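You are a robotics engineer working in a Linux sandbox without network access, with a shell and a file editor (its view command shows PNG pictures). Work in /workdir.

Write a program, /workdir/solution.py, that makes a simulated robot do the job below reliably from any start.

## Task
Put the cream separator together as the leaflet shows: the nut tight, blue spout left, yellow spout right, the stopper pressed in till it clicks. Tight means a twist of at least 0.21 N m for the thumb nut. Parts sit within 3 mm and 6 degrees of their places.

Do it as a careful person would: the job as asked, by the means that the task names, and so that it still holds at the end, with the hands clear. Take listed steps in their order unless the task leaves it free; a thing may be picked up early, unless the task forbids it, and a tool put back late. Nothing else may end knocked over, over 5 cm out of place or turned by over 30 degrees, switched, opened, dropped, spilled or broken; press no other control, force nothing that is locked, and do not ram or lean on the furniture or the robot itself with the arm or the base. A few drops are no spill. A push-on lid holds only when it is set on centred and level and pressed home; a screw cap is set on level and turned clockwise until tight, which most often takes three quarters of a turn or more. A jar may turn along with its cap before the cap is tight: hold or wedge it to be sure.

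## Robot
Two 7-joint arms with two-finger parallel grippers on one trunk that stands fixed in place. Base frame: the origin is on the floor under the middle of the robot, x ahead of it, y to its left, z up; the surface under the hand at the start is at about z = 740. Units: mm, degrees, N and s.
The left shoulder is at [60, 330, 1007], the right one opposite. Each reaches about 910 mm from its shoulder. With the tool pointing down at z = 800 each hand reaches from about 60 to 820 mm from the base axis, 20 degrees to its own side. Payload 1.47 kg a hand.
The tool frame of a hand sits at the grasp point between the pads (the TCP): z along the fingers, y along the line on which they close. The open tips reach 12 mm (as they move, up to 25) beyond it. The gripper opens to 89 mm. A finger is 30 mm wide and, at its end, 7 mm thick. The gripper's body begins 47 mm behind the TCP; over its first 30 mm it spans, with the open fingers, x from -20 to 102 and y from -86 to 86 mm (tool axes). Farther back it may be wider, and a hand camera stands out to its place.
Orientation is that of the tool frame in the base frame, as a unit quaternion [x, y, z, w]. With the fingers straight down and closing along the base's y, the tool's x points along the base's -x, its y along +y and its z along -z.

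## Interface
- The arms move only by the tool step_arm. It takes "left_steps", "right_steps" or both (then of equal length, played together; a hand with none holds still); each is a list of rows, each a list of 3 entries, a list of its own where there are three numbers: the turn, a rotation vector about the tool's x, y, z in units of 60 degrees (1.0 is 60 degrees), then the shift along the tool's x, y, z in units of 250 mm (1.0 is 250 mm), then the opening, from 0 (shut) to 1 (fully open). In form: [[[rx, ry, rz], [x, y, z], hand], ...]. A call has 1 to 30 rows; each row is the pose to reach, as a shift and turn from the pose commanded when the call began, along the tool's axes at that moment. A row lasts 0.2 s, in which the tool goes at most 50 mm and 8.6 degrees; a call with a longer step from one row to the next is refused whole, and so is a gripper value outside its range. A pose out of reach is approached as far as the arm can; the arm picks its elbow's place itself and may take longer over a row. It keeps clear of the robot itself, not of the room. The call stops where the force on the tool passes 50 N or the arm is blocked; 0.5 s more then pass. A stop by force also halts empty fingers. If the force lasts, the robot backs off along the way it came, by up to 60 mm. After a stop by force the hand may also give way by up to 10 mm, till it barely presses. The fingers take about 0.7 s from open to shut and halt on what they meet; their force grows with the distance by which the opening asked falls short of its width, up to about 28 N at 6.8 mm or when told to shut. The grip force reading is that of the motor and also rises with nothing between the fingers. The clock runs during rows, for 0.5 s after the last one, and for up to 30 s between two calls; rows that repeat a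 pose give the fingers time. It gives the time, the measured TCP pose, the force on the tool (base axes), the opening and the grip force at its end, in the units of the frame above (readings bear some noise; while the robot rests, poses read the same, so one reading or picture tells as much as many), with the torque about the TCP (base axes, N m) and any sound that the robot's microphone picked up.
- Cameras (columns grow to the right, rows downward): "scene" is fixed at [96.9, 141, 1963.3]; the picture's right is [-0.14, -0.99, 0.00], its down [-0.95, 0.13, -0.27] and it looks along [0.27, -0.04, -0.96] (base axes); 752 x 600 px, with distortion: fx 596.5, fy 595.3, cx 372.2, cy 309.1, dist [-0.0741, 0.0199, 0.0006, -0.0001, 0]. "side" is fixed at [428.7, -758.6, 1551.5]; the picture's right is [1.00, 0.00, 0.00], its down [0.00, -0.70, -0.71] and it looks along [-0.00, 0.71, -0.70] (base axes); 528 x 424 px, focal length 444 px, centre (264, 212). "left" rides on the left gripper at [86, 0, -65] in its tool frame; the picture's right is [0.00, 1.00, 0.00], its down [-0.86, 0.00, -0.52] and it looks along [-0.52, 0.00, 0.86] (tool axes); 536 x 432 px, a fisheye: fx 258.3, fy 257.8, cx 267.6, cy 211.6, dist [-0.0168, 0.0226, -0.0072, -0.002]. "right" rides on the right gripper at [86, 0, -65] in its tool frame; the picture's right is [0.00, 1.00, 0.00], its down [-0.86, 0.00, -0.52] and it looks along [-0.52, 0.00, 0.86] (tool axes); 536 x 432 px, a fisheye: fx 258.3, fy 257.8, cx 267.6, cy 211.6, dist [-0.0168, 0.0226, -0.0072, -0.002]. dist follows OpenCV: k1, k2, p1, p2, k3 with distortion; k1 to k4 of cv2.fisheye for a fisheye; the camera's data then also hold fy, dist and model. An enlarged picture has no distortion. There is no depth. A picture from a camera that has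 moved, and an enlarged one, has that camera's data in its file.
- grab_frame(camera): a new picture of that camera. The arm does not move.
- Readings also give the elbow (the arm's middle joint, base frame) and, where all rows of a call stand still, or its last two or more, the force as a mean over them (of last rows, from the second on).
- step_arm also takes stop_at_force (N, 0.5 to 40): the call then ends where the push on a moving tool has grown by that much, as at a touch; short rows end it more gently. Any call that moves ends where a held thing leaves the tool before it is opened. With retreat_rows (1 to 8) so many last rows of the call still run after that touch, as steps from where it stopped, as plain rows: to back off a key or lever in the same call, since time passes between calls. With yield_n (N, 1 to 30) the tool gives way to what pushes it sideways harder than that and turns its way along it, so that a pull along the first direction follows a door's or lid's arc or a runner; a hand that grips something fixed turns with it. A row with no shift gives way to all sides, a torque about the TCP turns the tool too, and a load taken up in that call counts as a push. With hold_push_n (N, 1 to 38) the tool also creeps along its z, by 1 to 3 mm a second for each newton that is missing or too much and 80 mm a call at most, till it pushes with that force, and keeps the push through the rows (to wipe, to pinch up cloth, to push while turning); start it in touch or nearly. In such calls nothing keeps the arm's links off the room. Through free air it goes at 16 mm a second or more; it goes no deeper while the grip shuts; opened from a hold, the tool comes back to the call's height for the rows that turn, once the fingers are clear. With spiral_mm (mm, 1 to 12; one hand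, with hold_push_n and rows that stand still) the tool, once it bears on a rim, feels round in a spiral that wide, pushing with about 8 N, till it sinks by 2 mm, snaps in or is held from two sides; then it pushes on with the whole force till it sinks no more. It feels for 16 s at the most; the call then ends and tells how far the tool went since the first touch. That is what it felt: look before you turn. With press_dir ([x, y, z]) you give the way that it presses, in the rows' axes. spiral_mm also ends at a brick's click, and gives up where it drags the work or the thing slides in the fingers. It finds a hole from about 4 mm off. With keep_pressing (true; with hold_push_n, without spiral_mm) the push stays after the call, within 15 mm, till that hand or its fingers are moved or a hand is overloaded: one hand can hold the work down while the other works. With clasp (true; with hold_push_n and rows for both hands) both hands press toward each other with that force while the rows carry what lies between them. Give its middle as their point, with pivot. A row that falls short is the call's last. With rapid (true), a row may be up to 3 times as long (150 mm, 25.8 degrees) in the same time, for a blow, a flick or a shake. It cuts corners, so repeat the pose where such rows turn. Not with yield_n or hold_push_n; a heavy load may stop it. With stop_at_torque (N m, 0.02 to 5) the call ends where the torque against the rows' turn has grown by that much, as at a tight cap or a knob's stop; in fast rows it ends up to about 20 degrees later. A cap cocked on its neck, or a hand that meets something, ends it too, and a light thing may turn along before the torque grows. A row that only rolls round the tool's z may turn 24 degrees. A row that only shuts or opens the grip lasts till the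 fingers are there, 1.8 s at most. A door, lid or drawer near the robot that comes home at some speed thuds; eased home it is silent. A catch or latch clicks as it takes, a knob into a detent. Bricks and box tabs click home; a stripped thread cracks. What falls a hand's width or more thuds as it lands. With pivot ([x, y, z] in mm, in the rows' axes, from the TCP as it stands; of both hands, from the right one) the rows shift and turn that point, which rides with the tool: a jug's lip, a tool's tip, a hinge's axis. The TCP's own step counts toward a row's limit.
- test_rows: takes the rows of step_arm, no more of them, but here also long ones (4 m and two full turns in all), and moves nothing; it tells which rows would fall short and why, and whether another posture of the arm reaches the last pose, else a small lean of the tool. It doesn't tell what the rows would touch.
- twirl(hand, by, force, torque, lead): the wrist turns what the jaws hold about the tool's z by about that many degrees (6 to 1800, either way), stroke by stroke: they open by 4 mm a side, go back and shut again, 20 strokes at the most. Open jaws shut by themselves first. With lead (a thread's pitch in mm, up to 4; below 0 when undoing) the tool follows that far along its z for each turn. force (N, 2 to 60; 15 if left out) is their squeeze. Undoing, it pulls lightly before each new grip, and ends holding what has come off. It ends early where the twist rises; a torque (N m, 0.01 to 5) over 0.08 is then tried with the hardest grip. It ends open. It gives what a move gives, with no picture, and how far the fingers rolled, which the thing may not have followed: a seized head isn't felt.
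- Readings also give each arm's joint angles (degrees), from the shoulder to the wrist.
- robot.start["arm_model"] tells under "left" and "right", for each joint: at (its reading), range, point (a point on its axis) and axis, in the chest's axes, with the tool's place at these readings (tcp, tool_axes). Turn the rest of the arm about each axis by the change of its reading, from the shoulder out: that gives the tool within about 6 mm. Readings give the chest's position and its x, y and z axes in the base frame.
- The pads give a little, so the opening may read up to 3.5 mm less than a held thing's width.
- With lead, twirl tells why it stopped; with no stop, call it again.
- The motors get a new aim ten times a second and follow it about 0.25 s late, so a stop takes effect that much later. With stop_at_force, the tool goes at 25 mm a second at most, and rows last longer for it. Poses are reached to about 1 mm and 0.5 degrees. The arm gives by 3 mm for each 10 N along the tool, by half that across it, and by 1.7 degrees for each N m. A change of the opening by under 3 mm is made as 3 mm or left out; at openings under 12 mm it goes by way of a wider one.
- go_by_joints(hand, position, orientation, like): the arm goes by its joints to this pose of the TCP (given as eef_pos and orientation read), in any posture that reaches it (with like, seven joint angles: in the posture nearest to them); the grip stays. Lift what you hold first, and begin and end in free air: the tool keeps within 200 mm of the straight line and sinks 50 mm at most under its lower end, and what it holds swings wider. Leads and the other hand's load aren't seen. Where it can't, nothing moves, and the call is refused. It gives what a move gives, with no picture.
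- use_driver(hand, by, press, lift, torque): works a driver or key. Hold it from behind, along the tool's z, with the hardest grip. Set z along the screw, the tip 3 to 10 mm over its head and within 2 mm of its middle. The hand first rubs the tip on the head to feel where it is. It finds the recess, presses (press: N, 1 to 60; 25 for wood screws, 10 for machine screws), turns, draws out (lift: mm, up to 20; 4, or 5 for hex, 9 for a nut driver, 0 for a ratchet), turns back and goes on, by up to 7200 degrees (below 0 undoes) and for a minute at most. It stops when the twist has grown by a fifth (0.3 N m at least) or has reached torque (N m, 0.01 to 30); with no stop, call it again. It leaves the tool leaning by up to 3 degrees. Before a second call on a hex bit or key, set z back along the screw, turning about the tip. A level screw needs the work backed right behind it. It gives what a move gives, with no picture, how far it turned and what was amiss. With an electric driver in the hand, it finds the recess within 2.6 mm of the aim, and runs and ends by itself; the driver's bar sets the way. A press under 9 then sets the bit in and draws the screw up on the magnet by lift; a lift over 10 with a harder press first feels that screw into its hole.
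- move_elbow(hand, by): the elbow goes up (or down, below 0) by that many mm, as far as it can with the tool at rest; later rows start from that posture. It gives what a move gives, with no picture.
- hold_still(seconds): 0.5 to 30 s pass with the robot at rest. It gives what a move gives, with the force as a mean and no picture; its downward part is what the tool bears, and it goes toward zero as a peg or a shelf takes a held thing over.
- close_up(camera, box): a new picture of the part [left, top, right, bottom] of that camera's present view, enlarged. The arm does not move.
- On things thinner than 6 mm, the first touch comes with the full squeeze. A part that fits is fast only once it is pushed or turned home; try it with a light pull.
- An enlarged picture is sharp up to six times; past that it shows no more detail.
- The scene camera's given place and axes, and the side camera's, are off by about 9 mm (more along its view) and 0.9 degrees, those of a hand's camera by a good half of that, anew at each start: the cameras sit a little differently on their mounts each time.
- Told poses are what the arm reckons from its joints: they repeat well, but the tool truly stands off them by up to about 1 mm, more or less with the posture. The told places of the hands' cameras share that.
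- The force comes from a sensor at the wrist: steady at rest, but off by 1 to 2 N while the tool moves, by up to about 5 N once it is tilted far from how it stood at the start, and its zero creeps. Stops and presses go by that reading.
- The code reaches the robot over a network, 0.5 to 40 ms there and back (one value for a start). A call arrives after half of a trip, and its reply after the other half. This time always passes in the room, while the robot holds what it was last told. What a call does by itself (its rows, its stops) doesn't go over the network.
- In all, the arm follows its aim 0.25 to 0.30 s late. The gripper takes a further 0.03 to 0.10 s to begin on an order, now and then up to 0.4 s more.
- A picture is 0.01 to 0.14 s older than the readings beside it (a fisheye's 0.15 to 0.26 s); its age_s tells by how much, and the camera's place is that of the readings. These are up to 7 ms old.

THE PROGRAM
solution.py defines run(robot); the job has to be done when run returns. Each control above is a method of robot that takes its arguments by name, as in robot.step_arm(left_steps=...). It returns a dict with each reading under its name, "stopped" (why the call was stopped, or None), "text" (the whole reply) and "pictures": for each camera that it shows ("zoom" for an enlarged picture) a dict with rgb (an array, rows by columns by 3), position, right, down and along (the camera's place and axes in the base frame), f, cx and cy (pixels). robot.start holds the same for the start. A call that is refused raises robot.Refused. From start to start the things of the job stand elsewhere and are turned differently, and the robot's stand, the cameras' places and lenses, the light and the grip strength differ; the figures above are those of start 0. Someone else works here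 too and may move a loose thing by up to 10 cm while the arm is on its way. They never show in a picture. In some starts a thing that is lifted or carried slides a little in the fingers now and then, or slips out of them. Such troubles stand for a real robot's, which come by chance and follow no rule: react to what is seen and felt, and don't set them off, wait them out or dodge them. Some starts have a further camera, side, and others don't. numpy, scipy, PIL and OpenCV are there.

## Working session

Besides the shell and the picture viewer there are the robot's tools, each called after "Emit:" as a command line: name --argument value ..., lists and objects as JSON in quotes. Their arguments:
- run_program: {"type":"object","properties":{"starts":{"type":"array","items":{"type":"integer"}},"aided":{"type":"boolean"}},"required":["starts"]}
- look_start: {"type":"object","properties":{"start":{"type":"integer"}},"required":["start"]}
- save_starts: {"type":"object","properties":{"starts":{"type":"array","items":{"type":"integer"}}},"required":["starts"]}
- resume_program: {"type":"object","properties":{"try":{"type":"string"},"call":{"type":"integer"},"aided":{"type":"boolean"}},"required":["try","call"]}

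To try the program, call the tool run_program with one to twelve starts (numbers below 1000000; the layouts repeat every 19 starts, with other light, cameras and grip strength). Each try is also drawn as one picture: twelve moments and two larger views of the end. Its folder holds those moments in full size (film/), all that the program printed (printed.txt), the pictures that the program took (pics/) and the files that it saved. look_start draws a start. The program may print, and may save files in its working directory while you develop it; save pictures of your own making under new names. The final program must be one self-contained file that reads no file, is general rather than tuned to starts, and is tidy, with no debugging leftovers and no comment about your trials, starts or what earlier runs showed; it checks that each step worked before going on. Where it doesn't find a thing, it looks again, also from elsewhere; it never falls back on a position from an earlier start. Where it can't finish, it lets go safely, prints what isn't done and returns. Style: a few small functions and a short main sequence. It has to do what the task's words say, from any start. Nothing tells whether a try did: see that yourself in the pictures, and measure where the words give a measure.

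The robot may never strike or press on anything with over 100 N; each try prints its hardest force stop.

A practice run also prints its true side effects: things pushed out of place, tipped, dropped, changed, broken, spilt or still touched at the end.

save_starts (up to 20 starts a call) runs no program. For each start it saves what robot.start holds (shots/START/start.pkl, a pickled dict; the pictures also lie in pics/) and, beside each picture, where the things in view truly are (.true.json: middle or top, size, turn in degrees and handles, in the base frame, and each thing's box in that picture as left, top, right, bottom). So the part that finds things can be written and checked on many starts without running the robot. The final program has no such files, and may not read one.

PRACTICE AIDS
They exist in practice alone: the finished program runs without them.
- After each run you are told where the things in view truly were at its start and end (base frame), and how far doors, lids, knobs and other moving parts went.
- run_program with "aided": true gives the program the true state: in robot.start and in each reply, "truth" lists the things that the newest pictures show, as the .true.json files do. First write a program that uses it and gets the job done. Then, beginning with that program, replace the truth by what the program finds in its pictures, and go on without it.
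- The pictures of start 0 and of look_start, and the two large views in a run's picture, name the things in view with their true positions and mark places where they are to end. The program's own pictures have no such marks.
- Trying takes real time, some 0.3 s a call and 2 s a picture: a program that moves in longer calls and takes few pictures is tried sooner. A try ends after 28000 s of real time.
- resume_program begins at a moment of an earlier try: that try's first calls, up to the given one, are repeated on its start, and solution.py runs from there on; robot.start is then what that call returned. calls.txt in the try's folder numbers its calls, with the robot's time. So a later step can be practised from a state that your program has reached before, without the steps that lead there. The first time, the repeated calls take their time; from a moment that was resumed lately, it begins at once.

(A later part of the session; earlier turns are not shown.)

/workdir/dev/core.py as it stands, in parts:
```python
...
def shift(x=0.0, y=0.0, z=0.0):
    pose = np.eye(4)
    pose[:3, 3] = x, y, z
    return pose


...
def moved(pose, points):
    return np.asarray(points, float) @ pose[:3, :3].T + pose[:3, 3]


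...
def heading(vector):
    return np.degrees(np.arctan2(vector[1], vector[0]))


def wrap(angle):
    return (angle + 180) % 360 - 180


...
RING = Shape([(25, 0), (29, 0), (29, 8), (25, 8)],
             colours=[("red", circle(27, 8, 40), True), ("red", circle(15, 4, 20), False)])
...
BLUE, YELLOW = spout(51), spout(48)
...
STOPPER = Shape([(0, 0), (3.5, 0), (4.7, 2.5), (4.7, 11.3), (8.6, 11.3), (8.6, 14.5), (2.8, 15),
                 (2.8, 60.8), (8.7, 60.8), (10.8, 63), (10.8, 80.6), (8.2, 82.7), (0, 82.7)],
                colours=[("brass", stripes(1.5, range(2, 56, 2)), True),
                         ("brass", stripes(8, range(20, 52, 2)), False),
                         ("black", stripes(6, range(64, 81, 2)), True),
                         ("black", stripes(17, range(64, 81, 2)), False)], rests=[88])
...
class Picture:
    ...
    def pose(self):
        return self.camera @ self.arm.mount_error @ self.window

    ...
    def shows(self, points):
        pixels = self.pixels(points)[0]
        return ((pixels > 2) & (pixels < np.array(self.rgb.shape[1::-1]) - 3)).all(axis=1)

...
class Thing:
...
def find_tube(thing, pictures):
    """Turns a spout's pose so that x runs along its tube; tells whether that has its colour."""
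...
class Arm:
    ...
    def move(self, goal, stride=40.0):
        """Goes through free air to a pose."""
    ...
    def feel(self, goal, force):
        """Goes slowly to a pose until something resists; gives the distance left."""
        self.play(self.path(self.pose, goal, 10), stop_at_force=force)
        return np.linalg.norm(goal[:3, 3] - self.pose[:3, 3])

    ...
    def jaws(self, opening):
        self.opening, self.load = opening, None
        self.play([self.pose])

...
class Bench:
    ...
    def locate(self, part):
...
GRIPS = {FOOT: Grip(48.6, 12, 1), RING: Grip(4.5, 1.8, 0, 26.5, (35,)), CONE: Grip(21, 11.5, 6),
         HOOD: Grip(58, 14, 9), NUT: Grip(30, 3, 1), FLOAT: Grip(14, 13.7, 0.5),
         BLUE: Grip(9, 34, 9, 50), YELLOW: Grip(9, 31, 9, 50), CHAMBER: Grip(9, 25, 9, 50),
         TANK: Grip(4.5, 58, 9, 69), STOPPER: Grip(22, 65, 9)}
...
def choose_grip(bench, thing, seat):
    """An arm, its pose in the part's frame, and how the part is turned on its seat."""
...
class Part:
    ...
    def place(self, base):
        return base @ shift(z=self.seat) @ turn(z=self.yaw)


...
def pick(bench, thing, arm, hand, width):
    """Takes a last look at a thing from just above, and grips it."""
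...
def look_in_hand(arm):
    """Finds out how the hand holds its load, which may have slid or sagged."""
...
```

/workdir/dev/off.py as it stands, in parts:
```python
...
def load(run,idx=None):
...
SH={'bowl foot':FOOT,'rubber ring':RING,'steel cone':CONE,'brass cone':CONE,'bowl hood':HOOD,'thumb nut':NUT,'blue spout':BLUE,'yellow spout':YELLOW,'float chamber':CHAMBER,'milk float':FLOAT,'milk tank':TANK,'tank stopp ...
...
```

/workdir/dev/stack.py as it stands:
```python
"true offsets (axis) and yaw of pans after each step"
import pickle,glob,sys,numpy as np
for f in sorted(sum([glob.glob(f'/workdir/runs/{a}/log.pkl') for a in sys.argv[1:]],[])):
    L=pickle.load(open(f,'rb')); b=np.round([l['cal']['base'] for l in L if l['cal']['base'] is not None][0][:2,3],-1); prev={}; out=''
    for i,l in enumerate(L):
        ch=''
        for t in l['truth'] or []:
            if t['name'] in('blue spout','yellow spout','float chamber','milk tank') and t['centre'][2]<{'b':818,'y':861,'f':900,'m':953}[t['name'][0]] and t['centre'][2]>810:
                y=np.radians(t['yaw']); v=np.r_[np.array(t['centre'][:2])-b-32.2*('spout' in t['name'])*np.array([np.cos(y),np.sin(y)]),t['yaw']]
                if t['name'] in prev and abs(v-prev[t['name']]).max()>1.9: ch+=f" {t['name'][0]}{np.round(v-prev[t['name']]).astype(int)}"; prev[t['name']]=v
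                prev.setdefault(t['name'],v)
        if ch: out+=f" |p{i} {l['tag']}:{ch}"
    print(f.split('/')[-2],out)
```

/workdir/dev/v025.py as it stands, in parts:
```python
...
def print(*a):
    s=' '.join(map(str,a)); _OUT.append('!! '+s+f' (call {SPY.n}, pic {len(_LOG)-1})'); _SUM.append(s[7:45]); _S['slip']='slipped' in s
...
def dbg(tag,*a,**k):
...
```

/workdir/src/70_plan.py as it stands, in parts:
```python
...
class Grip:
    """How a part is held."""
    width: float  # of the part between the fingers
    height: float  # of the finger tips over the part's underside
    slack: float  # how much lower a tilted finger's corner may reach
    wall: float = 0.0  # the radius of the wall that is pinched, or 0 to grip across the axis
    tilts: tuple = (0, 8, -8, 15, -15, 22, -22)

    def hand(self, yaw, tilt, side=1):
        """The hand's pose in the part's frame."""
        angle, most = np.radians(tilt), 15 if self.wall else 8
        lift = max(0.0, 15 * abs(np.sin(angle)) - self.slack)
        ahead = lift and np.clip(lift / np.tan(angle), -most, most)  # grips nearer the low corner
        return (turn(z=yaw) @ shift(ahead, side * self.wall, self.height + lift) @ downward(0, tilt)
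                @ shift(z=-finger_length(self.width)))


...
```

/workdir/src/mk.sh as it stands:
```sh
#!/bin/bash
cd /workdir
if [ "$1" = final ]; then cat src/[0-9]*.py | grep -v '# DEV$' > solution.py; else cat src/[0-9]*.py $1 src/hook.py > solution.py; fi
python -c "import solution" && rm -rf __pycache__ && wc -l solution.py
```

View /workdir/dev/a.png

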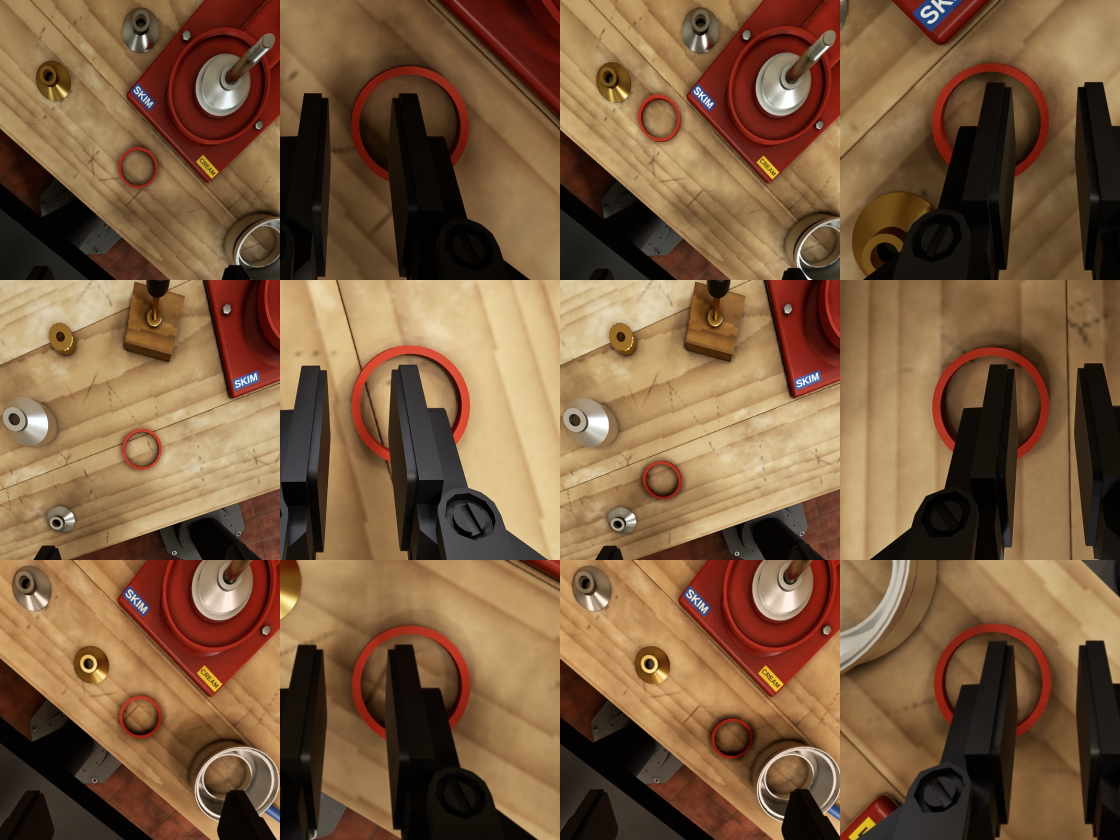

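```bash
cd /workdir && grep -H 'fingers shut\|no longer' runs/0{17,19,25,29,30,31}*/dbg.txt | cut -c6-120; for s in 102 103 106; do grep -B0 -A0 '' runs/032_start$s/calls.txt | sed -n '153,168p' | tr '\n' ';'; echo; done; sed -n 130,140p runs/033_start106/calls.txt | tr '\n' ';'
```

```text
017_start20/dbg.txt:!! put_on (rubber ring): the fingers shut to 0.0 mm and not to 4.5 mm (call 109, pic 24)
017_start24/dbg.txt:!! put_on (steel cone): the fingers shut to 0.0 mm and not to 21 mm (call 194, pic 43)
017_start28/dbg.txt:!! put_on (thumb nut): the fingers shut to 0.0 mm and not to 30 mm (call 292, pic 64)
017_start33/dbg.txt:!! put_on (steel cone): the fingers shut to 0.0 mm and not to 21 mm (call 142, pic 31)
017_start33/dbg.txt:!! put_on (thumb nut): it is no longer where it was (call 349, pic 77)
019_start39/dbg.txt:!! put_on (steel cone): the fingers shut to 0.0 mm and not to 21 mm (call 229, pic 45)
019_start42/dbg.txt:!! put_on (steel cone): the fingers shut to 0.0 mm and not to 21 mm (call 204, pic 39)
019_start44/dbg.txt:!! put_on (brass cone): the fingers shut to 0.0 mm and not to 21 mm (call 262, pic 51)
019_start53/dbg.txt:!! put_on (milk float): the fingers shut to 0.0 mm and not to 14 mm (call 476, pic 91)
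025_start57/dbg.txt:!! put_on (blue spout): it is no longer where it was (call 416, pic 78)
025_start59/dbg.txt:!! put_on (brass cone): the fingers shut to 0.0 mm and not to 21 mm (call 261, pic 50)
025_start60/dbg.txt:!! put_on (milk float): the fingers shut to 0.0 mm and not to 14 mm (call 495, pic 95)
025_start68/dbg.txt:!! put_on (bowl foot): the fingers shut to 0.0 mm and not to 48.6 mm (call 103, pic 20)
029_start58/dbg.txt:!! put_on (steel cone): the fingers shut to 0.0 mm and not to 21 mm (call 168, pic 33)
029_start70/dbg.txt:!! put_on (bowl hood): it is no longer where it was (call 292, pic 56)
029_start71/dbg.txt:!! put_on (bowl foot): the fingers shut to 0.0 mm and not to 48.6 mm (call 109, pic 20)
030_start73/dbg.txt:!! put_on (bowl foot): the fingers shut to 0.0 mm and not to 48.6 mm (call 104, pic 20)
030_start73/dbg.txt:!! put_on (bowl foot): the fingers shut to 20.7 mm and not to 48.6 mm (call 126, pic 24)
030_start73/dbg.txt:!! put_on (bowl foot): the fingers shut to 20.7 mm and not to 48.6 mm (call 149, pic 28)
030_start73/dbg.txt:!! put_on (bowl foot): the fingers shut to 20.7 mm and not to 48.6 mm (call 195, pic 36)
030_start73/dbg.txt:!! put_on (bowl foot): the fingers shut to 20.7 mm and not to 48.6 mm (call 218, pic 40)
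030_start73/dbg.txt:!! put_on (bowl foot): the fingers shut to 20.7 mm and not to 48.6 mm (call 241, pic 44)
030_start75/dbg.txt:!! put_on (bowl foot): it is no longer where it was (call 101, pic 20)
030_start76/dbg.txt:!! put_on (milk float): the fingers shut to 0.0 mm and not to 14 mm (call 478, pic 91)
030_start77/dbg.txt:!! put_on (float chamber): it is no longer where it was (call 427, pic 83)
030_start82/dbg.txt:!! put_on (tank stopper): it is no longer where it was (call 846, pic 164)
030_start82/dbg.txt:!! put_on (tank stopper): it is no longer where it was (call 880, pic 171)
031_start82/dbg.txt:!! put_on (bowl foot): it is no longer where it was (call 106, pic 20)
153 216.2 s test_rows;154 217.7 s step_arm;155 218.8 s hold_still;156 218.8 s close_up;157 221.4 s step_arm;158 221.5 s test_rows;159 226.4 s step_arm;160 227.5 s step_arm;161 229.8 s step_arm;162 230.8 s hold_still;163 230.8 s close_up;164 234.2 s step_arm;165 235.3 s step_arm;166 237.7 s step_arm;167 242.6 s step_arm;168 244.8 s step_arm;
153 222.3 s hold_still;154 222.3 s close_up;155 222.3 s test_rows;156 223.6 s step_arm;157 224.6 s hold_still;158 224.7 s close_up;159 225.4 s test_rows;160 229.8 s step_arm;161 231.3 s step_arm;162 232.3 s hold_still;163 232.3 s close_up;164 235.7 s step_arm;165 236.6 s step_arm;166 238.9 s step_arm;167 243.9 s step_arm;168 245.4 s step_arm;
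153 214.6 s step_arm;154 215.6 s hold_still;155 215.6 s close_up;156 218.9 s step_arm;157 219.9 s step_arm;158 222.2 s step_arm;159 225.9 s step_arm;160 227.0 s hold_still;161 227.0 s close_up;162 228.1 s step_arm;163 231.6 s step_arm;164 232.5 s step_arm;165 234.1 s step_arm;166 237.2 s step_arm;167 238.2 s hold_still;168 238.2 s close_up;
130 182.1 s step_arm;131 183.1 s hold_still;132 183.1 s close_up;133 186.5 s step_arm;134 187.4 s step_arm;135 189.8 s step_arm;136 191.7 s step_arm;137 192.7 s hold_still;138 192.7 s close_up;139 193.9 s step_arm;140 194.9 s hold_still;
```

```bash
cd /workdir && cat > dev/x.py <<'E'
def trial(bench, part):
    thing = bench.locate(part)
    arm, hand, spin = choose_grip(bench, thing, part.place(bench.base))
    dbg('plan', arm, thing.pose @ hand)
    for k in range(5):
        pick(bench, thing, arm, hand, GRIPS[part.shape].width)
        arm.move(shift(z=15) @ arm.pose)
        look_in_hand(arm)
        arm.feel(arm.taken_at, 4)
        arm.jaws(16)
        arm.move(shift(z=60) @ arm.pose)
JOB = JOB[:2] + [(trial, JOB[2][1])] * 2
E
src/mk.sh dev/x.py
```

```text
1488 solution.py
```

Emit:
run_program --starts '[102,106]' --aided true

```text
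start 102: the program ran to its end; ended at 436 s after 337 calls; force stops 0; side effects: none; picture: runs/034_start102/film.png
truly, at the start (base frame, mm): bowl foot middle [444.0, 229.0, 755.0], turned -153.0 degrees; rubber ring middle [330.0, -83.0, 744.0], turned -37.0 degrees; steel cone middle [749.0, -58.0, 749.0], turned 179.0 degrees; steel cone middle [353.0, 120.0, 749.0], turned -68.0 degrees; steel cone middle [348.0, 375.0, 749.0], turned -94.0 degrees; brass cone middle [335.0, 11.0, 749.0], turned 54.0 degrees; bowl hood middle [339.0, 271.0, 768.0], turned 94.0 degrees; blue spout middle [356.0, -263.0, 765.0], turned -83.0 degrees; yellow spout middle [664.0, -206.0, 764.0], turned -18.0 degrees; float chamber middle [409.0, -528.0, 761.0], turned -140.0 degrees; milk float middle [503.0, 409.0, 751.0], turned -179.0 degrees; milk tank middle [623.0, -503.0, 777.0], turned -44.0 degrees; thumb nut middle [587.0, 107.0, 747.0], turned -73.0 degrees; tank stopper middle [673.0, 130.0, 750.0], turned -180.0 degrees; tap block middle [620.0, 210.0, 751.0], turned -90.0 degrees
truly, at the end (base frame, mm): bowl foot middle [480.0, -50.0, 809.0], turned 179.0 degrees; rubber ring middle [340.0, -86.0, 744.0], turned -12.0 degrees; steel cone middle [749.0, -58.0, 749.0], turned 179.0 degrees; steel cone middle [353.0, 120.0, 749.0], turned -68.0 degrees; steel cone middle [348.0, 375.0, 749.0], turned -94.0 degrees; brass cone middle [335.0, 11.0, 749.0], turned 54.0 degrees; bowl hood middle [339.0, 271.0, 768.0], turned 94.0 degrees; blue spout middle [356.0, -263.0, 765.0], turned -83.0 degrees; yellow spout middle [664.0, -206.0, 764.0], turned -18.0 degrees; float chamber middle [409.0, -528.0, 761.0], turned -140.0 degrees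; milk float middle [503.0, 409.0, 751.0], turned -179.0 degrees; milk tank middle [623.0, -503.0, 777.0], turned -44.0 degrees; thumb nut middle [587.0, 107.0, 747.0], turned -73.0 degrees; tank stopper middle [673.0, 130.0, 750.0], turned -180.0 degrees
rubber ring): it slipped out of the fi | arator is put together. | base [480 -50] elbow 423 1201 real 398

start 106: the program ran to its end; ended at 348 s after 272 calls; force stops 0; side effects: none; picture: runs/034_start106/film.png
truly, at the start (base frame, mm): bowl foot middle [477.0, 21.0, 755.0], turned -137.0 degrees; rubber ring middle [491.0, 174.0, 744.0], turned -80.0 degrees; steel cone middle [433.0, 338.0, 749.0], turned 23.0 degrees; steel cone middle [488.0, -128.0, 749.0], turned -109.0 degrees; steel cone middle [763.0, 143.0, 749.0], turned 40.0 degrees; brass cone middle [795.0, -109.0, 749.0], turned 21.0 degrees; bowl hood middle [575.0, 304.0, 768.0], turned 6.0 degrees; blue spout middle [492.0, -303.0, 765.0], turned -113.0 degrees; yellow spout middle [680.0, -375.0, 764.0], turned -1.0 degrees; float chamber middle [478.0, -500.0, 761.0], turned 1.0 degrees; milk float middle [735.0, 379.0, 751.0], turned 86.0 degrees; milk tank middle [665.0, -549.0, 777.0], turned -98.0 degrees; thumb nut middle [653.0, 223.0, 747.0], turned -77.0 degrees; tank stopper middle [627.0, 110.0, 792.0], turned -123.0 degrees; tap block middle [627.0, 110.0, 751.0], turned -123.0 degrees
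truly, at the end (base frame, mm): bowl foot middle [580.0, -50.0, 809.0], turned -105.0 degrees; rubber ring middle [488.0, 172.0, 744.0], turned -66.0 degrees; steel cone middle [433.0, 338.0, 749.0], turned 23.0 degrees; steel cone middle [488.0, -128.0, 749.0], turned -109.0 degrees; steel cone middle [763.0, 143.0, 749.0], turned 40.0 degrees; brass cone middle [795.0, -109.0, 749.0], turned 21.0 degrees; bowl hood middle [575.0, 304.0, 768.0], turned 6.0 degrees; blue spout middle [492.0, -303.0, 765.0], turned -113.0 degrees; yellow spout middle [680.0, -375.0, 764.0], turned -1.0 degrees; float chamber middle [478.0, -500.0, 761.0], turned 1.0 degrees; milk float middle [735.0, 379.0, 751.0], turned 86.0 degrees; milk tank middle [665.0, -549.0, 777.0], turned -98.0 degrees; thumb nut middle [653.0, 223.0, 747.0], turned -77.0 degrees; tank stopper middle [627.0, 110.0, 792.0], turned -123.0 degrees
arator is put together. | base [580 -51] elbow 421 1186 real 331
```

```bash
cd /workdir && for s in 102 106; do grep -A200 'trial' runs/034_start$s/dbg.txt | grep 'held\|!!' | cut -c1-110; done
```

```text
 held p27 ev25 d[1.4 -0.5 4.4 -7.0 -0.9 -0.0] err[-0.0 -0.2 -1.7] lean6/2 w4.4
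 held p29 ev25 d[0.6 -1.2 4.2 -3.4 0.5 -0.0] err[-0.4 -0.1 -0.9] lean9/6 w4.1
 held p31 ev25 d[-1.8 0.2 2.9 1.1 -1.3 0.0] err[0.5 -0.3 -1.6] lean8/5 w3.7
 held p33 ev25 d[-1.7 0.9 4.2 -2.7 -0.0 0.0] err[-0.0 0.3 -2.1] lean10/5 w3.7
 held p35 ev24 d[-3.6 -0.2 1.4 3.7 1.0 -0.0] err[-0.2 -0.1 -2.3] lean7/4 w4.1
 held p40 ev26 d[1.3 -0.6 3.6 -5.2 -1.0 -0.0] err[0.3 0.7 -1.1] lean4/2 w4.1
 held p42 ev24 d[-2.3 0.5 3.2 -1.4 -0.5 0.0] err[0.3 -0.1 -2.0] lean6/2 w3.7
!! trial (rubber ring): it slipped out of the fingers (call 250, pic 43)
 held p48 ev26 d[0.6 -0.2 3.7 -3.5 -2.1 -0.0] err[-0.2 -0.2 -1.5] lean3/0 w3.7
 held p50 ev25 d[-1.4 0.8 3.6 -2.5 0.5 0.0] err[0.0 0.2 -2.4] lean5/0 w4.1
 held p52 ev25 d[-1.7 -0.1 2.6 -1.4 1.1 0.0] err[-0.7 -0.3 -1.8] lean6/3 w4.4
 held p54 ev25 d[0.9 1.3 4.8 -6.2 -1.4 -0.0] err[-0.3 -0.2 -1.3] lean11/7 w4.4
 held p56 ev24 d[1.1 -0.1 4.8 -6.1 0.9 -0.0] err[-0.3 -0.2 -1.8] lean16/13 w3.7
!! The separator is put together. (call 337, pic 56)
 held p27 ev34 d[2.0 0.6 4.0 -8.0 -1.3 -0.0] err[0.4 -0.6 -0.1] lean7/4 w4.5
 held p29 ev29 d[-0.2 0.1 0.7 0.0 -0.0 0.0] err[0.1 0.1 0.4] lean7/6 w3.6
 held p31 ev31 d[-1.4 0.9 4.0 0.1 -1.9 0.0] err[-0.9 0.5 -2.5] lean7/4 w3.6
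 held p33 ev31 d[-1.9 0.6 2.7 2.0 0.8 0.0] err[-0.6 0.2 -2.0] lean5/3 w3.9
 held p35 ev31 d[-2.1 1.2 2.8 2.0 -0.5 0.0] err[-0.3 0.7 -2.3] lean4/1 w3.9
 held p40 ev32 d[-0.0 -0.1 4.1 -3.6 -2.3 -0.0] err[-0.2 0.0 -1.0] lean4/0 w3.6
 held p42 ev31 d[-1.7 0.0 3.6 -1.3 -1.2 -0.0] err[0.2 0.5 -2.4] lean6/2 w3.9
 held p44 ev32 d[-1.2 -0.4 3.1 -1.1 1.5 0.0] err[0.1 0.4 -1.3] lean6/3 w3.9
 held p46 ev31 d[-1.2 1.0 1.0 3.5 1.6 -0.0] err[0.1 -0.5 -0.9] lean3/1 w4.5
 held p48 ev33 d[0.9 0.2 3.9 -5.3 -1.0 -0.0] err[0.7 0.1 -0.9] lean7/4 w4.5
!! The separator is put together. (call 272, pic 48)
```

```bash
cd /workdir && sed -i 's/tilts: tuple = (0, 8, -8, 15, -15, 22, -22)/tilts: tuple = (0, 8, -8, 15, -15, 22, -22, 33)/' src/70_plan.py && cat > dev/x.py <<'E'
def force(bench, part):
    tilt = {430: -22, 480: 22, 530: 33, 580: 33}[int(round(bench.base[0, 3], -1))]
    for shape, grip in GRIPS.items():
        if shape is not RING:
            grip.tilts = (tilt,) if shape not in (BLUE, YELLOW, STOPPER) else (tilt, -22, 22)
JOB = JOB[:1] + [(force, JOB[0][1])] + JOB[1:]
E
src/mk.sh dev/x.py
```

```text
1482 solution.py
```

Emit:
run_program --starts '[101,102,104,106]' --aided true

```text
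start 101: the program ran to its end; ended at 918 s after 533 calls; force stops 1, the hardest at 50 N; side effects: none; picture: runs/035_start101/film.png
truly, at the start (base frame, mm): bowl foot middle [525.0, 201.0, 755.0], turned -36.0 degrees; rubber ring middle [256.0, 435.0, 744.0], turned -52.0 degrees; steel cone middle [603.0, 79.0, 749.0], turned 43.0 degrees; steel cone middle [274.0, 44.0, 749.0], turned 75.0 degrees; steel cone middle [336.0, 284.0, 749.0], turned -167.0 degrees; brass cone middle [632.0, 362.0, 749.0], turned 108.0 degrees; bowl hood middle [489.0, 448.0, 768.0], turned -162.0 degrees; blue spout middle [324.0, -148.0, 765.0], turned -84.0 degrees; yellow spout middle [524.0, -116.0, 764.0], turned -67.0 degrees; float chamber middle [303.0, -364.0, 761.0], turned -166.0 degrees; milk float middle [337.0, 441.0, 751.0], turned 7.0 degrees; milk tank middle [534.0, -416.0, 777.0], turned 82.0 degrees; thumb nut middle [445.0, 214.0, 747.0], turned -76.0 degrees; tank stopper middle [634.0, 139.0, 750.0], turned -120.0 degrees; tap block middle [624.0, 210.0, 751.0], turned -91.0 degrees
truly, at the end (base frame, mm): bowl foot middle [430.0, 50.0, 809.0], turned -20.0 degrees; rubber ring middle [430.0, 50.0, 808.0], turned 167.0 degrees; steel cone middle [429.0, 50.0, 842.0], turned -30.0 degrees; steel cone middle [430.0, 50.0, 824.0], turned -178.0 degrees; steel cone middle [429.0, 50.0, 833.0], turned 151.0 degrees; brass cone middle [430.0, 50.0, 851.0], turned 143.0 degrees; bowl hood middle [430.0, 50.0, 840.0], turned 115.0 degrees; blue spout middle [426.0, 82.0, 816.0], turned 97.0 degrees; yellow spout middle [524.0, -116.0, 764.0], turned -67.0 degrees; float chamber middle [303.0, -364.0, 761.0], turned -166.0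 degrees; milk float middle [337.0, 441.0, 751.0], turned 7.0 degrees; milk tank middle [534.0, -416.0, 777.0], turned 82.0 degrees; thumb nut middle [430.0, 50.0, 876.0], turned -30.0 degrees; tank stopper middle [634.0, 139.0, 750.0], turned -120.0 degrees
(steel cone): it slipped out of the fi | (bowl hood): it slipped out of the fin | (blue spout): it is no longer where it | (blue spout): it does not sit in its p | (blue spout): no hand can get there | (blue spout): no hand can get there | (blue spout): the fingers met somethin | (blue spout): no hand can get there | (blue spout): no hand can get there | (blue spout): no hand can get there | e: put_on (blue spout), put_on (yellow | base [430 50] elbow 440 1170 real 1241

start 102: the program ran to its end; ended at 981 s after 544 calls; force stops 0; side effects: none; picture: runs/035_start102/film.png
truly, at the start (base frame, mm): bowl foot middle [444.0, 229.0, 755.0], turned -153.0 degrees; rubber ring middle [330.0, -83.0, 744.0], turned -37.0 degrees; steel cone middle [749.0, -58.0, 749.0], turned 179.0 degrees; steel cone middle [353.0, 120.0, 749.0], turned -68.0 degrees; steel cone middle [348.0, 375.0, 749.0], turned -94.0 degrees; brass cone middle [335.0, 11.0, 749.0], turned 54.0 degrees; bowl hood middle [339.0, 271.0, 768.0], turned 94.0 degrees; blue spout middle [356.0, -263.0, 765.0], turned -83.0 degrees; yellow spout middle [664.0, -206.0, 764.0], turned -18.0 degrees; float chamber middle [409.0, -528.0, 761.0], turned -140.0 degrees; milk float middle [503.0, 409.0, 751.0], turned -179.0 degrees; milk tank middle [623.0, -503.0, 777.0], turned -44.0 degrees; thumb nut middle [587.0, 107.0, 747.0], turned -73.0 degrees; tank stopper middle [673.0, 130.0, 750.0], turned -180.0 degrees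; tap block middle [620.0, 210.0, 751.0], turned -90.0 degrees
truly, at the end (base frame, mm): bowl foot middle [480.0, -50.0, 809.0], turned 117.0 degrees; rubber ring middle [480.0, -50.0, 808.0], turned -153.0 degrees; steel cone middle [480.0, -50.0, 842.0], turned -89.0 degrees; steel cone middle [480.0, -50.0, 824.0], turned -13.0 degrees; steel cone middle [480.0, -50.0, 833.0], turned 164.0 degrees; brass cone middle [480.0, -50.0, 851.0], turned 180.0 degrees; bowl hood middle [481.0, -50.0, 840.0], turned -26.0 degrees; blue spout middle [482.0, -18.0, 816.0], turned 84.0 degrees; yellow spout middle [664.0, -206.0, 764.0], turned -18.0 degrees; float chamber middle [409.0, -528.0, 761.0], turned -140.0 degrees; milk float middle [503.0, 409.0, 751.0], turned -179.0 degrees; milk tank middle [623.0, -503.0, 777.0], turned -44.0 degrees; thumb nut middle [480.0, -50.0, 876.0], turned 0.0 degrees; tank stopper middle [673.0, 130.0, 750.0], turned -180.0 degrees
(blue spout): it does not sit in its p | (blue spout): the fingers met somethin | (blue spout): the fingers met somethin | (blue spout): the fingers met somethin | (blue spout): the fingers met somethin | (blue spout): the fingers met somethin | (blue spout): the fingers met somethin | (blue spout): the fingers met somethin | e: put_on (blue spout), put_on (yellow | base [480 -50] elbow 398 1142 real 1348

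start 104: the program ran to its end; ended at 1136 s after 666 calls; force stops 0; side effects: none; picture: runs/035_start104/film.png
truly, at the start (base frame, mm): bowl foot middle [542.0, 165.0, 755.0], turned -29.0 degrees; rubber ring middle [405.0, 365.0, 744.0], turned -76.0 degrees; steel cone middle [750.0, 59.0, 749.0], turned 164.0 degrees; steel cone middle [430.0, 534.0, 749.0], turned -68.0 degrees; steel cone middle [446.0, 264.0, 749.0], turned 166.0 degrees; brass cone middle [644.0, 201.0, 749.0], turned -175.0 degrees; bowl hood middle [497.0, 376.0, 768.0], turned 170.0 degrees; blue spout middle [425.0, -49.0, 765.0], turned 95.0 degrees; yellow spout middle [655.0, -121.0, 764.0], turned -174.0 degrees; float chamber middle [412.0, -458.0, 761.0], turned 72.0 degrees; milk float middle [465.0, 453.0, 751.0], turned 150.0 degrees; milk tank middle [592.0, -428.0, 777.0], turned -70.0 degrees; thumb nut middle [631.0, 380.0, 747.0], turned -156.0 degrees; tank stopper middle [706.0, 232.0, 750.0], turned 71.0 degrees
truly, at the end (base frame, mm): bowl foot middle [530.0, 49.0, 809.0], turned -30.0 degrees; rubber ring middle [530.0, 49.0, 808.0], turned 81.0 degrees; steel cone middle [531.0, 50.0, 842.0], turned 107.0 degrees; steel cone middle [530.0, 50.0, 833.0], turned 79.0 degrees; steel cone middle [530.0, 49.0, 824.0], turned -15.0 degrees; brass cone middle [530.0, 50.0, 851.0], turned 60.0 degrees; bowl hood middle [530.0, 50.0, 840.0], turned -29.0 degrees; blue spout middle [533.0, 82.0, 816.0], turned 86.0 degrees; yellow spout middle [533.0, 18.0, 859.0], turned -86.0 degrees; float chamber middle [530.0, 50.0, 898.0], turned -145.0 degrees; milk float middle [531.0, 49.0, 900.0], turned -31.0 degrees; milk tank middle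 [531.0, 49.0, 951.0], turned -3.0 degrees; thumb nut middle [530.0, 50.0, 876.0], turned 135.0 degrees; tank stopper middle [531.0, 49.0, 968.0], turned 47.0 degrees
(steel cone): the fingers shut to 0.0  | (steel cone): it slipped out of the fi | (yellow spout): it does not sit in its | arator is put together. | base [530 49] elbow 509 1075 real 1484

start 106: the program ran to its end; ended at 961 s after 537 calls; force stops 0; side effects: none; picture: runs/035_start106/film.png
truly, at the start (base frame, mm): bowl foot middle [477.0, 21.0, 755.0], turned -137.0 degrees; rubber ring middle [491.0, 174.0, 744.0], turned -80.0 degrees; steel cone middle [433.0, 338.0, 749.0], turned 23.0 degrees; steel cone middle [488.0, -128.0, 749.0], turned -109.0 degrees; steel cone middle [763.0, 143.0, 749.0], turned 40.0 degrees; brass cone middle [795.0, -109.0, 749.0], turned 21.0 degrees; bowl hood middle [575.0, 304.0, 768.0], turned 6.0 degrees; blue spout middle [492.0, -303.0, 765.0], turned -113.0 degrees; yellow spout middle [680.0, -375.0, 764.0], turned -1.0 degrees; float chamber middle [478.0, -500.0, 761.0], turned 1.0 degrees; milk float middle [735.0, 379.0, 751.0], turned 86.0 degrees; milk tank middle [665.0, -549.0, 777.0], turned -98.0 degrees; thumb nut middle [653.0, 223.0, 747.0], turned -77.0 degrees; tank stopper middle [627.0, 110.0, 792.0], turned -123.0 degrees; tap block middle [627.0, 110.0, 751.0], turned -123.0 degrees
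truly, at the end (base frame, mm): bowl foot middle [580.0, -50.0, 809.0], turned -30.0 degrees; rubber ring middle [580.0, -50.0, 808.0], turned -44.0 degrees; steel cone middle [580.0, -50.0, 824.0], turned -174.0 degrees; steel cone middle [580.0, -50.0, 842.0], turned -124.0 degrees; steel cone middle [580.0, -50.0, 833.0], turned 26.0 degrees; brass cone middle [580.0, -50.0, 851.0], turned -66.0 degrees; bowl hood middle [581.0, -50.0, 840.0], turned -54.0 degrees; blue spout middle [583.0, -18.0, 816.0], turned 84.0 degrees; yellow spout middle [680.0, -375.0, 764.0], turned -1.0 degrees; float chamber middle [478.0, -500.0, 761.0], turned 1.0 degrees; milk float middle [735.0, 379.0, 751.0], turned 86.0 degrees; milk tank middle [665.0, -549.0, 777.0], turned -98.0 degrees; thumb nut middle [580.0, -50.0, 876.0], turned 77.0 degrees; tank stopper middle [627.0, 110.0, 792.0], turned -123.0 degrees
(blue spout): it does not sit in its p | (blue spout): the fingers met somethin | (blue spout): the fingers met somethin | (blue spout): the fingers met somethin | (blue spout): the fingers met somethin | (blue spout): the fingers met somethin | (blue spout): the fingers met somethin | (blue spout): the fingers met somethin | e: put_on (blue spout), put_on (yellow | base [580 -51] elbow 523 1060 real 1337
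```

```bash
cd /workdir && python dev/sm.py '035*' | cut -c1-130 | uniq -w 30; python dev/stack.py '035*' | grep '|'
```

```text
# 101 L 6
== steel cone call 155
  call 175: None stopped in row 1 (left hand): the force on the tool passed its limit at 50 N (the readings are from after the 
!! put_on (steel cone): it slipped out of the fingers (call 176, pic 33)
  lies [603.0, 79.0, 749.0] t0 [274.0, 44.0, 749.0] t0 [336.0, 284.0, 749.0] t0
== bowl hood call 298
  call 319: thud stopped in row 8 (left hand): the held thing left the tool; the commanded pose is now the measured one
!! put_on (bowl hood): it slipped out of the fingers (call 319, pic 61)
  lies [479.0, 250.0, 768.0] t0
== blue spout call 394
 hover p78 ev4 d[-2.3 -4.9 0 0 0 0] err[-67.1 52.5 0.5] lean0/0
!! put_on (blue spout): it is no longer where it was (call 411, pic 78)
 held p83 ev46 d[4.8 -1.2 -1.8 11.0 -3.7 -0.1] err[3.2 0.2 -1.1] lean11/11 w9.3
 held p84 ev48 d[-0.1 0.3 -0.2 0 0 0] err[3.5 0.1 -0.1] lean0/0 w9.3
 inspect p85 ev48 d[0.0 -0.1 -0.2 0.0 0.0 6.0] err[0.7 -0.2 -0.4] lean0/0
 inspect p86 ev45 d[-0.1 -0.2 -0.5 0 0 7.0] err[0 -0.4 -0.7] lean0/0
 inspect p87 ev45 d[-0.1 -0.1 -0.5 0 0 7.0] err[0.0 -0.3 -0.7] lean0/0
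!! put_on (blue spout): it does not sit in its place (call 456, pic 87)
 inspect p88 ev49 d[-0.0 -0.0 -0.3 0.0 0.0 6.0] err[0.6 -0.1 -0.5] lean0/0
 inspect p89 ev45 d[-0.2 -0.2 -0.5 0 0 6.0] err[0.5 -0.3 -0.7] lean0/0
 inspect p90 ev45 d[-0.2 -0.1 -0.3 0 0 7.0] err[0 -0.3 -0.5] lean0/0
!! put_on (blue spout): no hand can get there (call 467, pic 90)
 inspect p91 ev48 d[-0.2 -0.0 -0.5 0.0 0.0 6.0] err[0.5 -0.1 -0.7] lean0/0
 inspect p92 ev45 d[-0.1 0 -0.2 0 0 6.0] err[0.6 -0.2 -0.4] lean0/0
 inspect p93 ev46 d[-0.1 -0.1 -0.3 0 0 7.0] err[0 -0.3 -0.5] lean0/0
!! put_on (blue spout): no hand can get there (call 478, pic 93)
 inspect p94 ev47 d[-0.3 0.0 -0.4 0.0 0.0 6.0] err[0.3 -0.1 -0.6] lean0/0
 inspect p95 ev42 d[-0.1 0 -0.1 0 0 6.0] err[0.5 -0.1 -0.3] lean0/0
 inspect p96 ev42 d[0 0 -0.2 0 0 7.0] err[0.1 -0.2 -0.4] lean0/0
!! put_on (blue spout): the fingers met something on their way down (call 496, pic 97)
 inspect p98 ev34 d[-0.0 -0.2 -0.5 0.0 0.0 7.0] err[-0.3 -0.7 -0.7] lean0/0
 inspect p99 ev32 d[0.2 -0.3 -0.5 0 0 7.0] err[-0.1 -0.8 -0.7] lean0/0
 inspect p100 ev32 d[0.1 -0.2 -0.5 0 0 6.0] err[0.3 -0.7 -0.7] lean0/0
!! put_on (blue spout): no hand can get there (call 508, pic 100)
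 inspect p101 ev34 d[-0.2 -0.2 -0.5 0.0 0.0 7.0] err[-0.5 -0.7 -0.7] lean0/0
 inspect p102 ev34 d[-0.1 -0.2 -0.5 0 0 7.0] err[-0.4 -0.7 -0.7] lean0/0
 inspect p103 ev35 d[-0.1 -0.2 -0.5 0 0 7.0] err[-0.4 -0.7 -0.7] lean0/0
!! put_on (blue spout): no hand can get there (call 519, pic 103)
 inspect p104 ev35 d[0.2 -0.3 -0.5 0.0 0.0 7.0] err[-0.1 -0.8 -0.7] lean0/0
 inspect p105 ev36 d[0.2 -0.2 -0.5 0 0 7.0] err[-0.1 -0.8 -0.7] lean0/0
 inspect p106 ev35 d[0.1 -0.3 -0.5 0 0 7.0] err[-0.1 -0.8 -0.7] lean0/0
!! put_on (blue spout): no hand can get there (call 530, pic 106)
!! Not done: put_on (blue spout), put_on (yellow spout), put_on (float chamber), put_on (milk float), free_stopper (milk tank), pu
# 102 L 7
== brass cone call 257
 hover p51 ev27 d[0 0.9 0 0 0 0] err[0.3 2.4 -0.2] lean0/0
== blue spout call 369
 held p71 ev32 d[-5.2 -0.9 -1.7 7.8 1.4 0] err[-3.0 -0.4 -0.5] lean7/7 w9.5
 held p72 ev40 d[-0.6 -0.2 0.4 0 0 0] err[-2.3 -0.7 -1.8] lean0/0 w9.5
 inspect p73 ev46 d[-1.1 0.9 -1.3 0.2 0.2 -7.0] err[0.8 0.9 -1.4] lean0/0
 inspect p74 ev44 d[-1.2 0.9 -1.6 0.2 0.3 -6.0] err[0.2 1.0 -1.7] lean0/0
 inspect p75 ev41 d[-1.1 0.8 -1.8 0.2 0.2 -6.0] err[0.3 0.9 -1.9] lean0/0
!! put_on (blue spout): it does not sit in its place (call 409, pic 75)
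 inspect p76 ev45 d[-1.0 1.1 -1.4 0.3 0.1 -7.0] err[1.0 1.0 -1.4] lean0/0
 inspect p77 ev43 d[-1.1 0.9 -1.5 0.2 0.3 -6.0] err[0.3 0.9 -1.6] lean0/0
 inspect p78 ev38 d[-1.0 0.9 -1.7 0.2 0.3 -6.0] err[0.4 0.9 -1.8] lean0/0
!! put_on (blue spout): the fingers met something on their way down (call 427, pic 79)
 inspect p80 ev47 d[-1.0 0.9 -1.7 0.3 0.2 -6.0] err[0.4 0.9 -1.8] lean0/0
 inspect p81 ev44 d[-1.2 0.7 -1.8 0.1 0.3 -6.0] err[0.2 0.7 -2.0] lean0/0
 inspect p82 ev39 d[-1.0 0.8 -1.7 0.2 0.2 -6.0] err[0.4 0.8 -1.8] lean0/0
!! put_on (blue spout): the fingers met something on their way down (call 446, pic 83)
 inspect p84 ev46 d[-1.1 1.1 -1.6 0.2 0.2 -6.0] err[0.3 1.1 -1.7] lean0/0
 inspect p85 ev42 d[-1.0 1.0 -1.4 0.3 0.2 -6.0] err[0.4 1.0 -1.5] lean0/0
 inspect p86 ev41 d[-0.9 0.9 -1.6 0.2 0.2 -6.0] err[0.5 0.9 -1.7] lean0/0
!! put_on (blue spout): the fingers met something on their way down (call 465, pic 87)
 inspect p88 ev46 d[-0.9 0.9 -1.5 0.2 0.2 -6.0] err[0.5 0.9 -1.5] lean0/0
 inspect p89 ev45 d[-1.0 0.7 -1.7 0.1 0.2 -6.0] err[0.4 0.8 -1.8] lean0/0
 inspect p90 ev42 d[-0.8 0.9 -1.6 0.2 0.2 -6.0] err[0.6 0.9 -1.7] lean0/0
!! put_on (blue spout): the fingers met something on their way down (call 483, pic 91)
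 inspect p92 ev46 d[-0.6 1.0 -1.5 0.3 0.1 -6.0] err[0.7 1.0 -1.5] lean0/0
 inspect p93 ev43 d[-1.0 0.8 -1.8 0.1 0.3 -6.0] err[0.5 0.8 -2.0] lean0/0
 inspect p94 ev43 d[-0.9 0.8 -1.8 0.2 0.3 -6.0] err[0.6 0.8 -2.0] lean0/0
!! put_on (blue spout): the fingers met something on their way down (call 502, pic 95)
 inspect p96 ev45 d[-0.9 1.1 -1.6 0.3 0.2 -7.0] err[1.0 1.0 -1.6] lean0/0
 inspect p97 ev38 d[-1.0 0.8 -1.5 0.2 0.3 -6.0] err[0.4 0.8 -1.6] lean0/0
 inspect p98 ev32 d[-0.7 0.9 -1.6 0.3 0.1 -6.0] err[0.7 0.9 -1.6] lean0/0
!! put_on (blue spout): the fingers met something on their way down (call 521, pic 99)
 inspect p100 ev46 d[-0.7 1.0 -1.6 0.3 0.1 -6.0] err[0.6 1.0 -1.6] lean0/0
 inspect p101 ev43 d[-1.0 0.8 -1.8 0.1 0.2 -6.0] err[0.4 0.8 -2.0] lean0/0
 inspect p102 ev37 d[-0.9 0.7 -2.0 0.1 0.3 -6.0] err[0.5 0.8 -2.1] lean0/0
!! put_on (blue spout): the fingers met something on their way down (call 539, pic 103)
!! Not done: put_on (blue spout), put_on (yellow spout), put_on (float chamber), put_on (milk float), free_stopper (milk tank), pu
# 104 L 9
== steel cone call 182
!! put_on (steel cone): the fingers shut to 0 mm and not to 21 mm (call 202, pic 39)
== steel cone call 236
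  call 256: thud stopped in row 9 (left hand): the held thing left the tool; the commanded pose is now the measured one
!! put_on (steel cone): it slipped out of the fingers (call 256, pic 49)
  lies [734.0, 112.0, 749.0] t0 [530.0, 49.0, 834.0] t1 [530.0, 49.0, 824.0] t0
 confirm p52 ev25 d[0.3 0.1 0 0 0 0] err[0.9 -2.1 -0.2] lean0/0
== blue spout call 404
 held p80 ev46 d[3.4 0.8 -1.3 -4.5 -1.0 0] err[-2.5 -1.3 -0.4] lean4/4 w9.7
 held p81 ev45 d[-0.2 0.4 0.1 0 0 0] err[-2.7 -1.0 -0.6] lean0/0 w9.7
== yellow spout call 437
 held p87 ev37 d[-4.3 2.0 -0.2 -2.4 0.5 0] err[-3.2 -0.4 -0.1] lean2/2 w9.2
 held p88 ev37 d[-0.2 -0.2 0.2 0 0 0] err[-2.9 -0.1 -0.4] lean0/1 w9.2
 inspect p89 ev53 d[0.4 0.1 -0.5 0.0 0.0 5.0] err[-0.4 0.0 -0.5] lean0/0
 inspect p90 ev51 d[0.4 0.1 -0.4 0 0 5.0] err[-0.4 0 -0.4] lean0/0
 inspect p91 ev48 d[0.3 0.2 -0.2 0 0 5.0] err[-0.5 0.1 -0.2] lean0/0
!! put_on (yellow spout): it does not sit in its place (call 477, pic 91)
 inspect p92 ev53 d[0.3 -0.3 -0.5 0.0 0.0 5.0] err[-0.5 -0.3 -0.5] lean0/0
 inspect p93 ev45 d[0.4 0 -0.5 0 0 5.0] err[-0.5 -0.1 -0.5] lean0/0
 inspect p94 ev46 d[0.3 0.1 -0.3 0 0 4.0] err[-1.0 0 -0.3] lean0/0
# 106 L 11
== blue spout call 355
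 held p71 ev35 d[4.4 1.8 -2.3 -4.7 -1.4 0] err[-3.3 0.4 0.5] lean5/5 w9.3
 held p72 ev34 d[-0.1 -0.1 0.2 0 0 0] err[-3.0 1.1 0.3] lean0/0 w9.3
 inspect p73 ev35 d[0.3 0.1 0.2 0.0 0.0 -6.0] err[0.6 0.2 0.0] lean0/0
 inspect p74 ev34 d[0.3 0.1 0.2 0 0 -6.0] err[0.6 0.2 0] lean0/0
 inspect p75 ev34 d[0.3 0.1 0.2 0 0 -6.0] err[0.7 0.2 0] lean0/0
!! put_on (blue spout): it does not sit in its place (call 395, pic 75)
 inspect p76 ev35 d[0.4 0.0 0.1 0.0 0.0 -6.0] err[0.7 0.1 -0.1] lean0/0
 inspect p77 ev33 d[0.3 0.1 0 0 0 -6.0] err[0.6 0.2 -0.2] lean0/0
 inspect p78 ev34 d[0.3 0 -0.1 0 0 -6.0] err[0.6 0.1 -0.3] lean0/0
!! put_on (blue spout): the fingers met something on their way down (call 412, pic 79)
 inspect p80 ev35 d[0.3 0.1 0.0 0.0 0.0 -6.0] err[0.6 0.2 -0.2] lean0/0
 inspect p81 ev34 d[0.3 0.2 0.2 0 0 -6.0] err[0.6 0.2 0] lean0/0
 inspect p82 ev32 d[0.2 0.1 0.1 0 0 -5.0] err[0 0.2 -0.1] lean0/0
!! put_on (blue spout): the fingers met something on their way down (call 430, pic 83)
 inspect p84 ev35 d[0.5 0.3 0.5 0.0 0.0 -6.0] err[0.8 0.4 0.3] lean0/0
 inspect p85 ev34 d[0.4 0.2 0.3 0 0 -6.0] err[0.7 0.3 0.1] lean0/0
 inspect p86 ev34 d[0.4 0.1 0.3 0 0 -5.0] err[0.1 0.3 0.1] lean0/0
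!! put_on (blue spout): the fingers met something on their way down (call 451, pic 87)
 inspect p88 ev51 d[0.5 0.2 0.1 0.0 0.0 -6.0] err[0.8 -0.3 -0.1] lean0/0
 inspect p89 ev45 d[0.3 0.3 0 0 0 -6.0] err[0.5 -0.2 -0.2] lean0/0
 inspect p90 ev34 d[0.3 0.2 -0.1 0 0 -6.0] err[0.6 -0.3 -0.3] lean0/0
!! put_on (blue spout): the fingers met something on their way down (call 471, pic 91)
 inspect p92 ev35 d[0.6 0.0 0.2 0.0 0.0 -6.0] err[1.0 0.1 -0.0] lean0/0
 inspect p93 ev34 d[0.5 0 0.1 0 0 -6.0] err[0.8 0.1 -0.1] lean0/0
 inspect p94 ev33 d[0.5 0 0.2 0 0 -6.0] err[0.8 0.1 0] lean0/0
!! put_on (blue spout): the fingers met something on their way down (call 493, pic 95)
 inspect p96 ev50 d[0.6 -0.0 0.3 0.0 0.0 -6.0] err[0.8 -0.5 0.1] lean0/0
 inspect p97 ev44 d[0.3 0.1 0.2 0 0 -6.0] err[0.6 -0.4 0] lean0/0
 inspect p98 ev39 d[0.5 -0.1 0.2 0 0 -6.0] err[0.7 -0.5 0] lean0/0
!! put_on (blue spout): the fingers met something on their way down (call 513, pic 99)
 inspect p100 ev35 d[0.5 -0.1 0.2 0.0 0.0 -6.0] err[0.9 -0.0 -0.0] lean0/0
 inspect p101 ev33 d[0.3 -0.1 0 0 0 -6.0] err[0.6 0 -0.2] lean0/0
 inspect p102 ev33 d[0.3 -0.1 0.1 0 0 -6.0] err[0.6 0 -0.1] lean0/0
!! put_on (blue spout): the fingers met something on their way down (call 533, pic 103)
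!! Not done: put_on (blue spout), put_on (yellow spout), put_on (float chamber), put_on (milk float), free_stopper (milk tank), pu
```

```bash
cd /workdir; grep -B4 -A1 'call 175' runs/035_start101/dbg.txt | cut -c1-140; for s in 101 102 104 106; do grep -A6 'put_on blue\|put_on yell' runs/035_start$s/dbg.txt | grep plan | cut -c1-100; done; cd dev; cat > t.py <<'E'
from off import *
for f in sorted(glob.glob('/workdir/runs/03[015]*/log.pkl')):
    L=pickle.load(open(f,'rb')); idx=[i for i,l in enumerate(L) if l['tag'] in('held blue spout','held yellow spout')]
    A,P=load(f.split('/')[-2],idx); out=f.split('/')[-2]
    for i in idx:
        p=P[i]; n,T,_=p.fits[0]; t=[t for t in p.truth if t['name']==n][0]; th=Thing(SH[n],T,1)
        vis=p.shows(moved(T,[(r,0,th.shape.height-18-.15*r) for r in range(70,116,5)])).mean()
        ok=find_tube(th,[p]); out+=f" {n[0]}:{wrap(heading(T[:3,0])-t['yaw']):.0f}>{wrap(heading(th.pose[:3,0])-t['yaw']):.0f}{'+' if ok else '-'}v{vis:.1f}"
    print(out)
E
python t.py
```

```text
 elbow left -149 [13.0 -49.0 36.0 156.0 37.0 55.0 -29.0] [32.0 -42.0 20.0 157.0 19.0 49.0 -15.0]
 confirm p32 ev22 d[0.1 -0.3 0.0 0.0 0.0 0.0] err[0.1 -0.5 -0.2] lean0/0
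 plan left tw-54 tilt-22 [269 35 775] tw18 tilt-22 [439 47 850]
 hover p33 ev27 d[-0.1 0.3 0.0 0.0 0.0 0.0] err[-0.1 -0.2 -0.2] lean0/0
  call 175: None stopped in row 1 (left hand): the force on the tool passed its limit at 50 N (the readings are from after the 
!! put_on (steel cone): it slipped out of the fingers (call 176, pic 33)
 plan left tw-105 tilt-22 [305 -68 797] tw35 tilt-22 [439 -0 847]
 plan right tw-115 tilt22 [401 -215 797] tw64 tilt22 [430 -59 847]
 plan left tw-70 tilt-22 [383 -57 797] tw-94 tilt-22 [488 77 847]
 plan right tw-47 tilt22 [657 -159 794] tw30 tilt22 [569 16 889]
 plan right tw78 tilt-22 [553 -258 797] tw-77 tilt-22 [541 -84 847]
030_start69 b:1>-0+v0.6 b:0>-1+v0.6 y:-0>-0-v1.0 y:-0>-0-v1.0
030_start73 b:-1>1+v1.0 b:-1>1+v1.0 y:2>2-v1.0 y:2>2-v1.0
030_start74 b:-1>-0-v0.4 b:-1>1-v0.4 y:-1>-1+v0.7 y:-1>-0+v0.7
030_start75 b:-1>-1+v1.0 b:-1>0+v1.0 y:0>0-v1.0 y:1>1-v1.0
030_start76 b:1>1-v1.0 b:1>1-v1.0 y:0>0-v1.0 y:0>0-v1.0
030_start77 b:0>0-v1.0 b:0>0-v1.0 y:1>-0+v1.0 y:1>-0+v1.0
030_start78 b:1>0+v0.5 b:2>2-v0.4 y:1>1-v1.0 y:1>1-v1.0
030_start82 b:2>1+v0.6 b:2>2+v0.7 y:1>1+v1.0 y:1>-0+v1.0
031_start73 b:1>1-v1.0 b:1>1-v1.0 y:0>0-v1.0 y:0>0-v1.0
031_start74 b:-0>-0+v1.0 b:0>0+v1.0 y:-1>0+v0.7 y:-1>0+v0.6
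031_start76 b:-1>-1-v1.0 b:-1>-1-v1.0 y:2>2-v1.0 y:1>1-v1.0
031_start82 b:0>1+v0.5 b:0>0+v0.5 y:0>-1+v0.7 y:1>-0+v0.7
035_start101 b:-7>0-v0.4 b:-7>0+v0.5
035_start102 b:6>-0+v0.7 b:6>-1+v0.5
035_start104 b:5>5-v1.0 b:4>4-v1.0 y:-5>0+v1.0 y:-4>1+v1.0
035_start106 b:6>6-v1.0 b:6>6-v1.0
```

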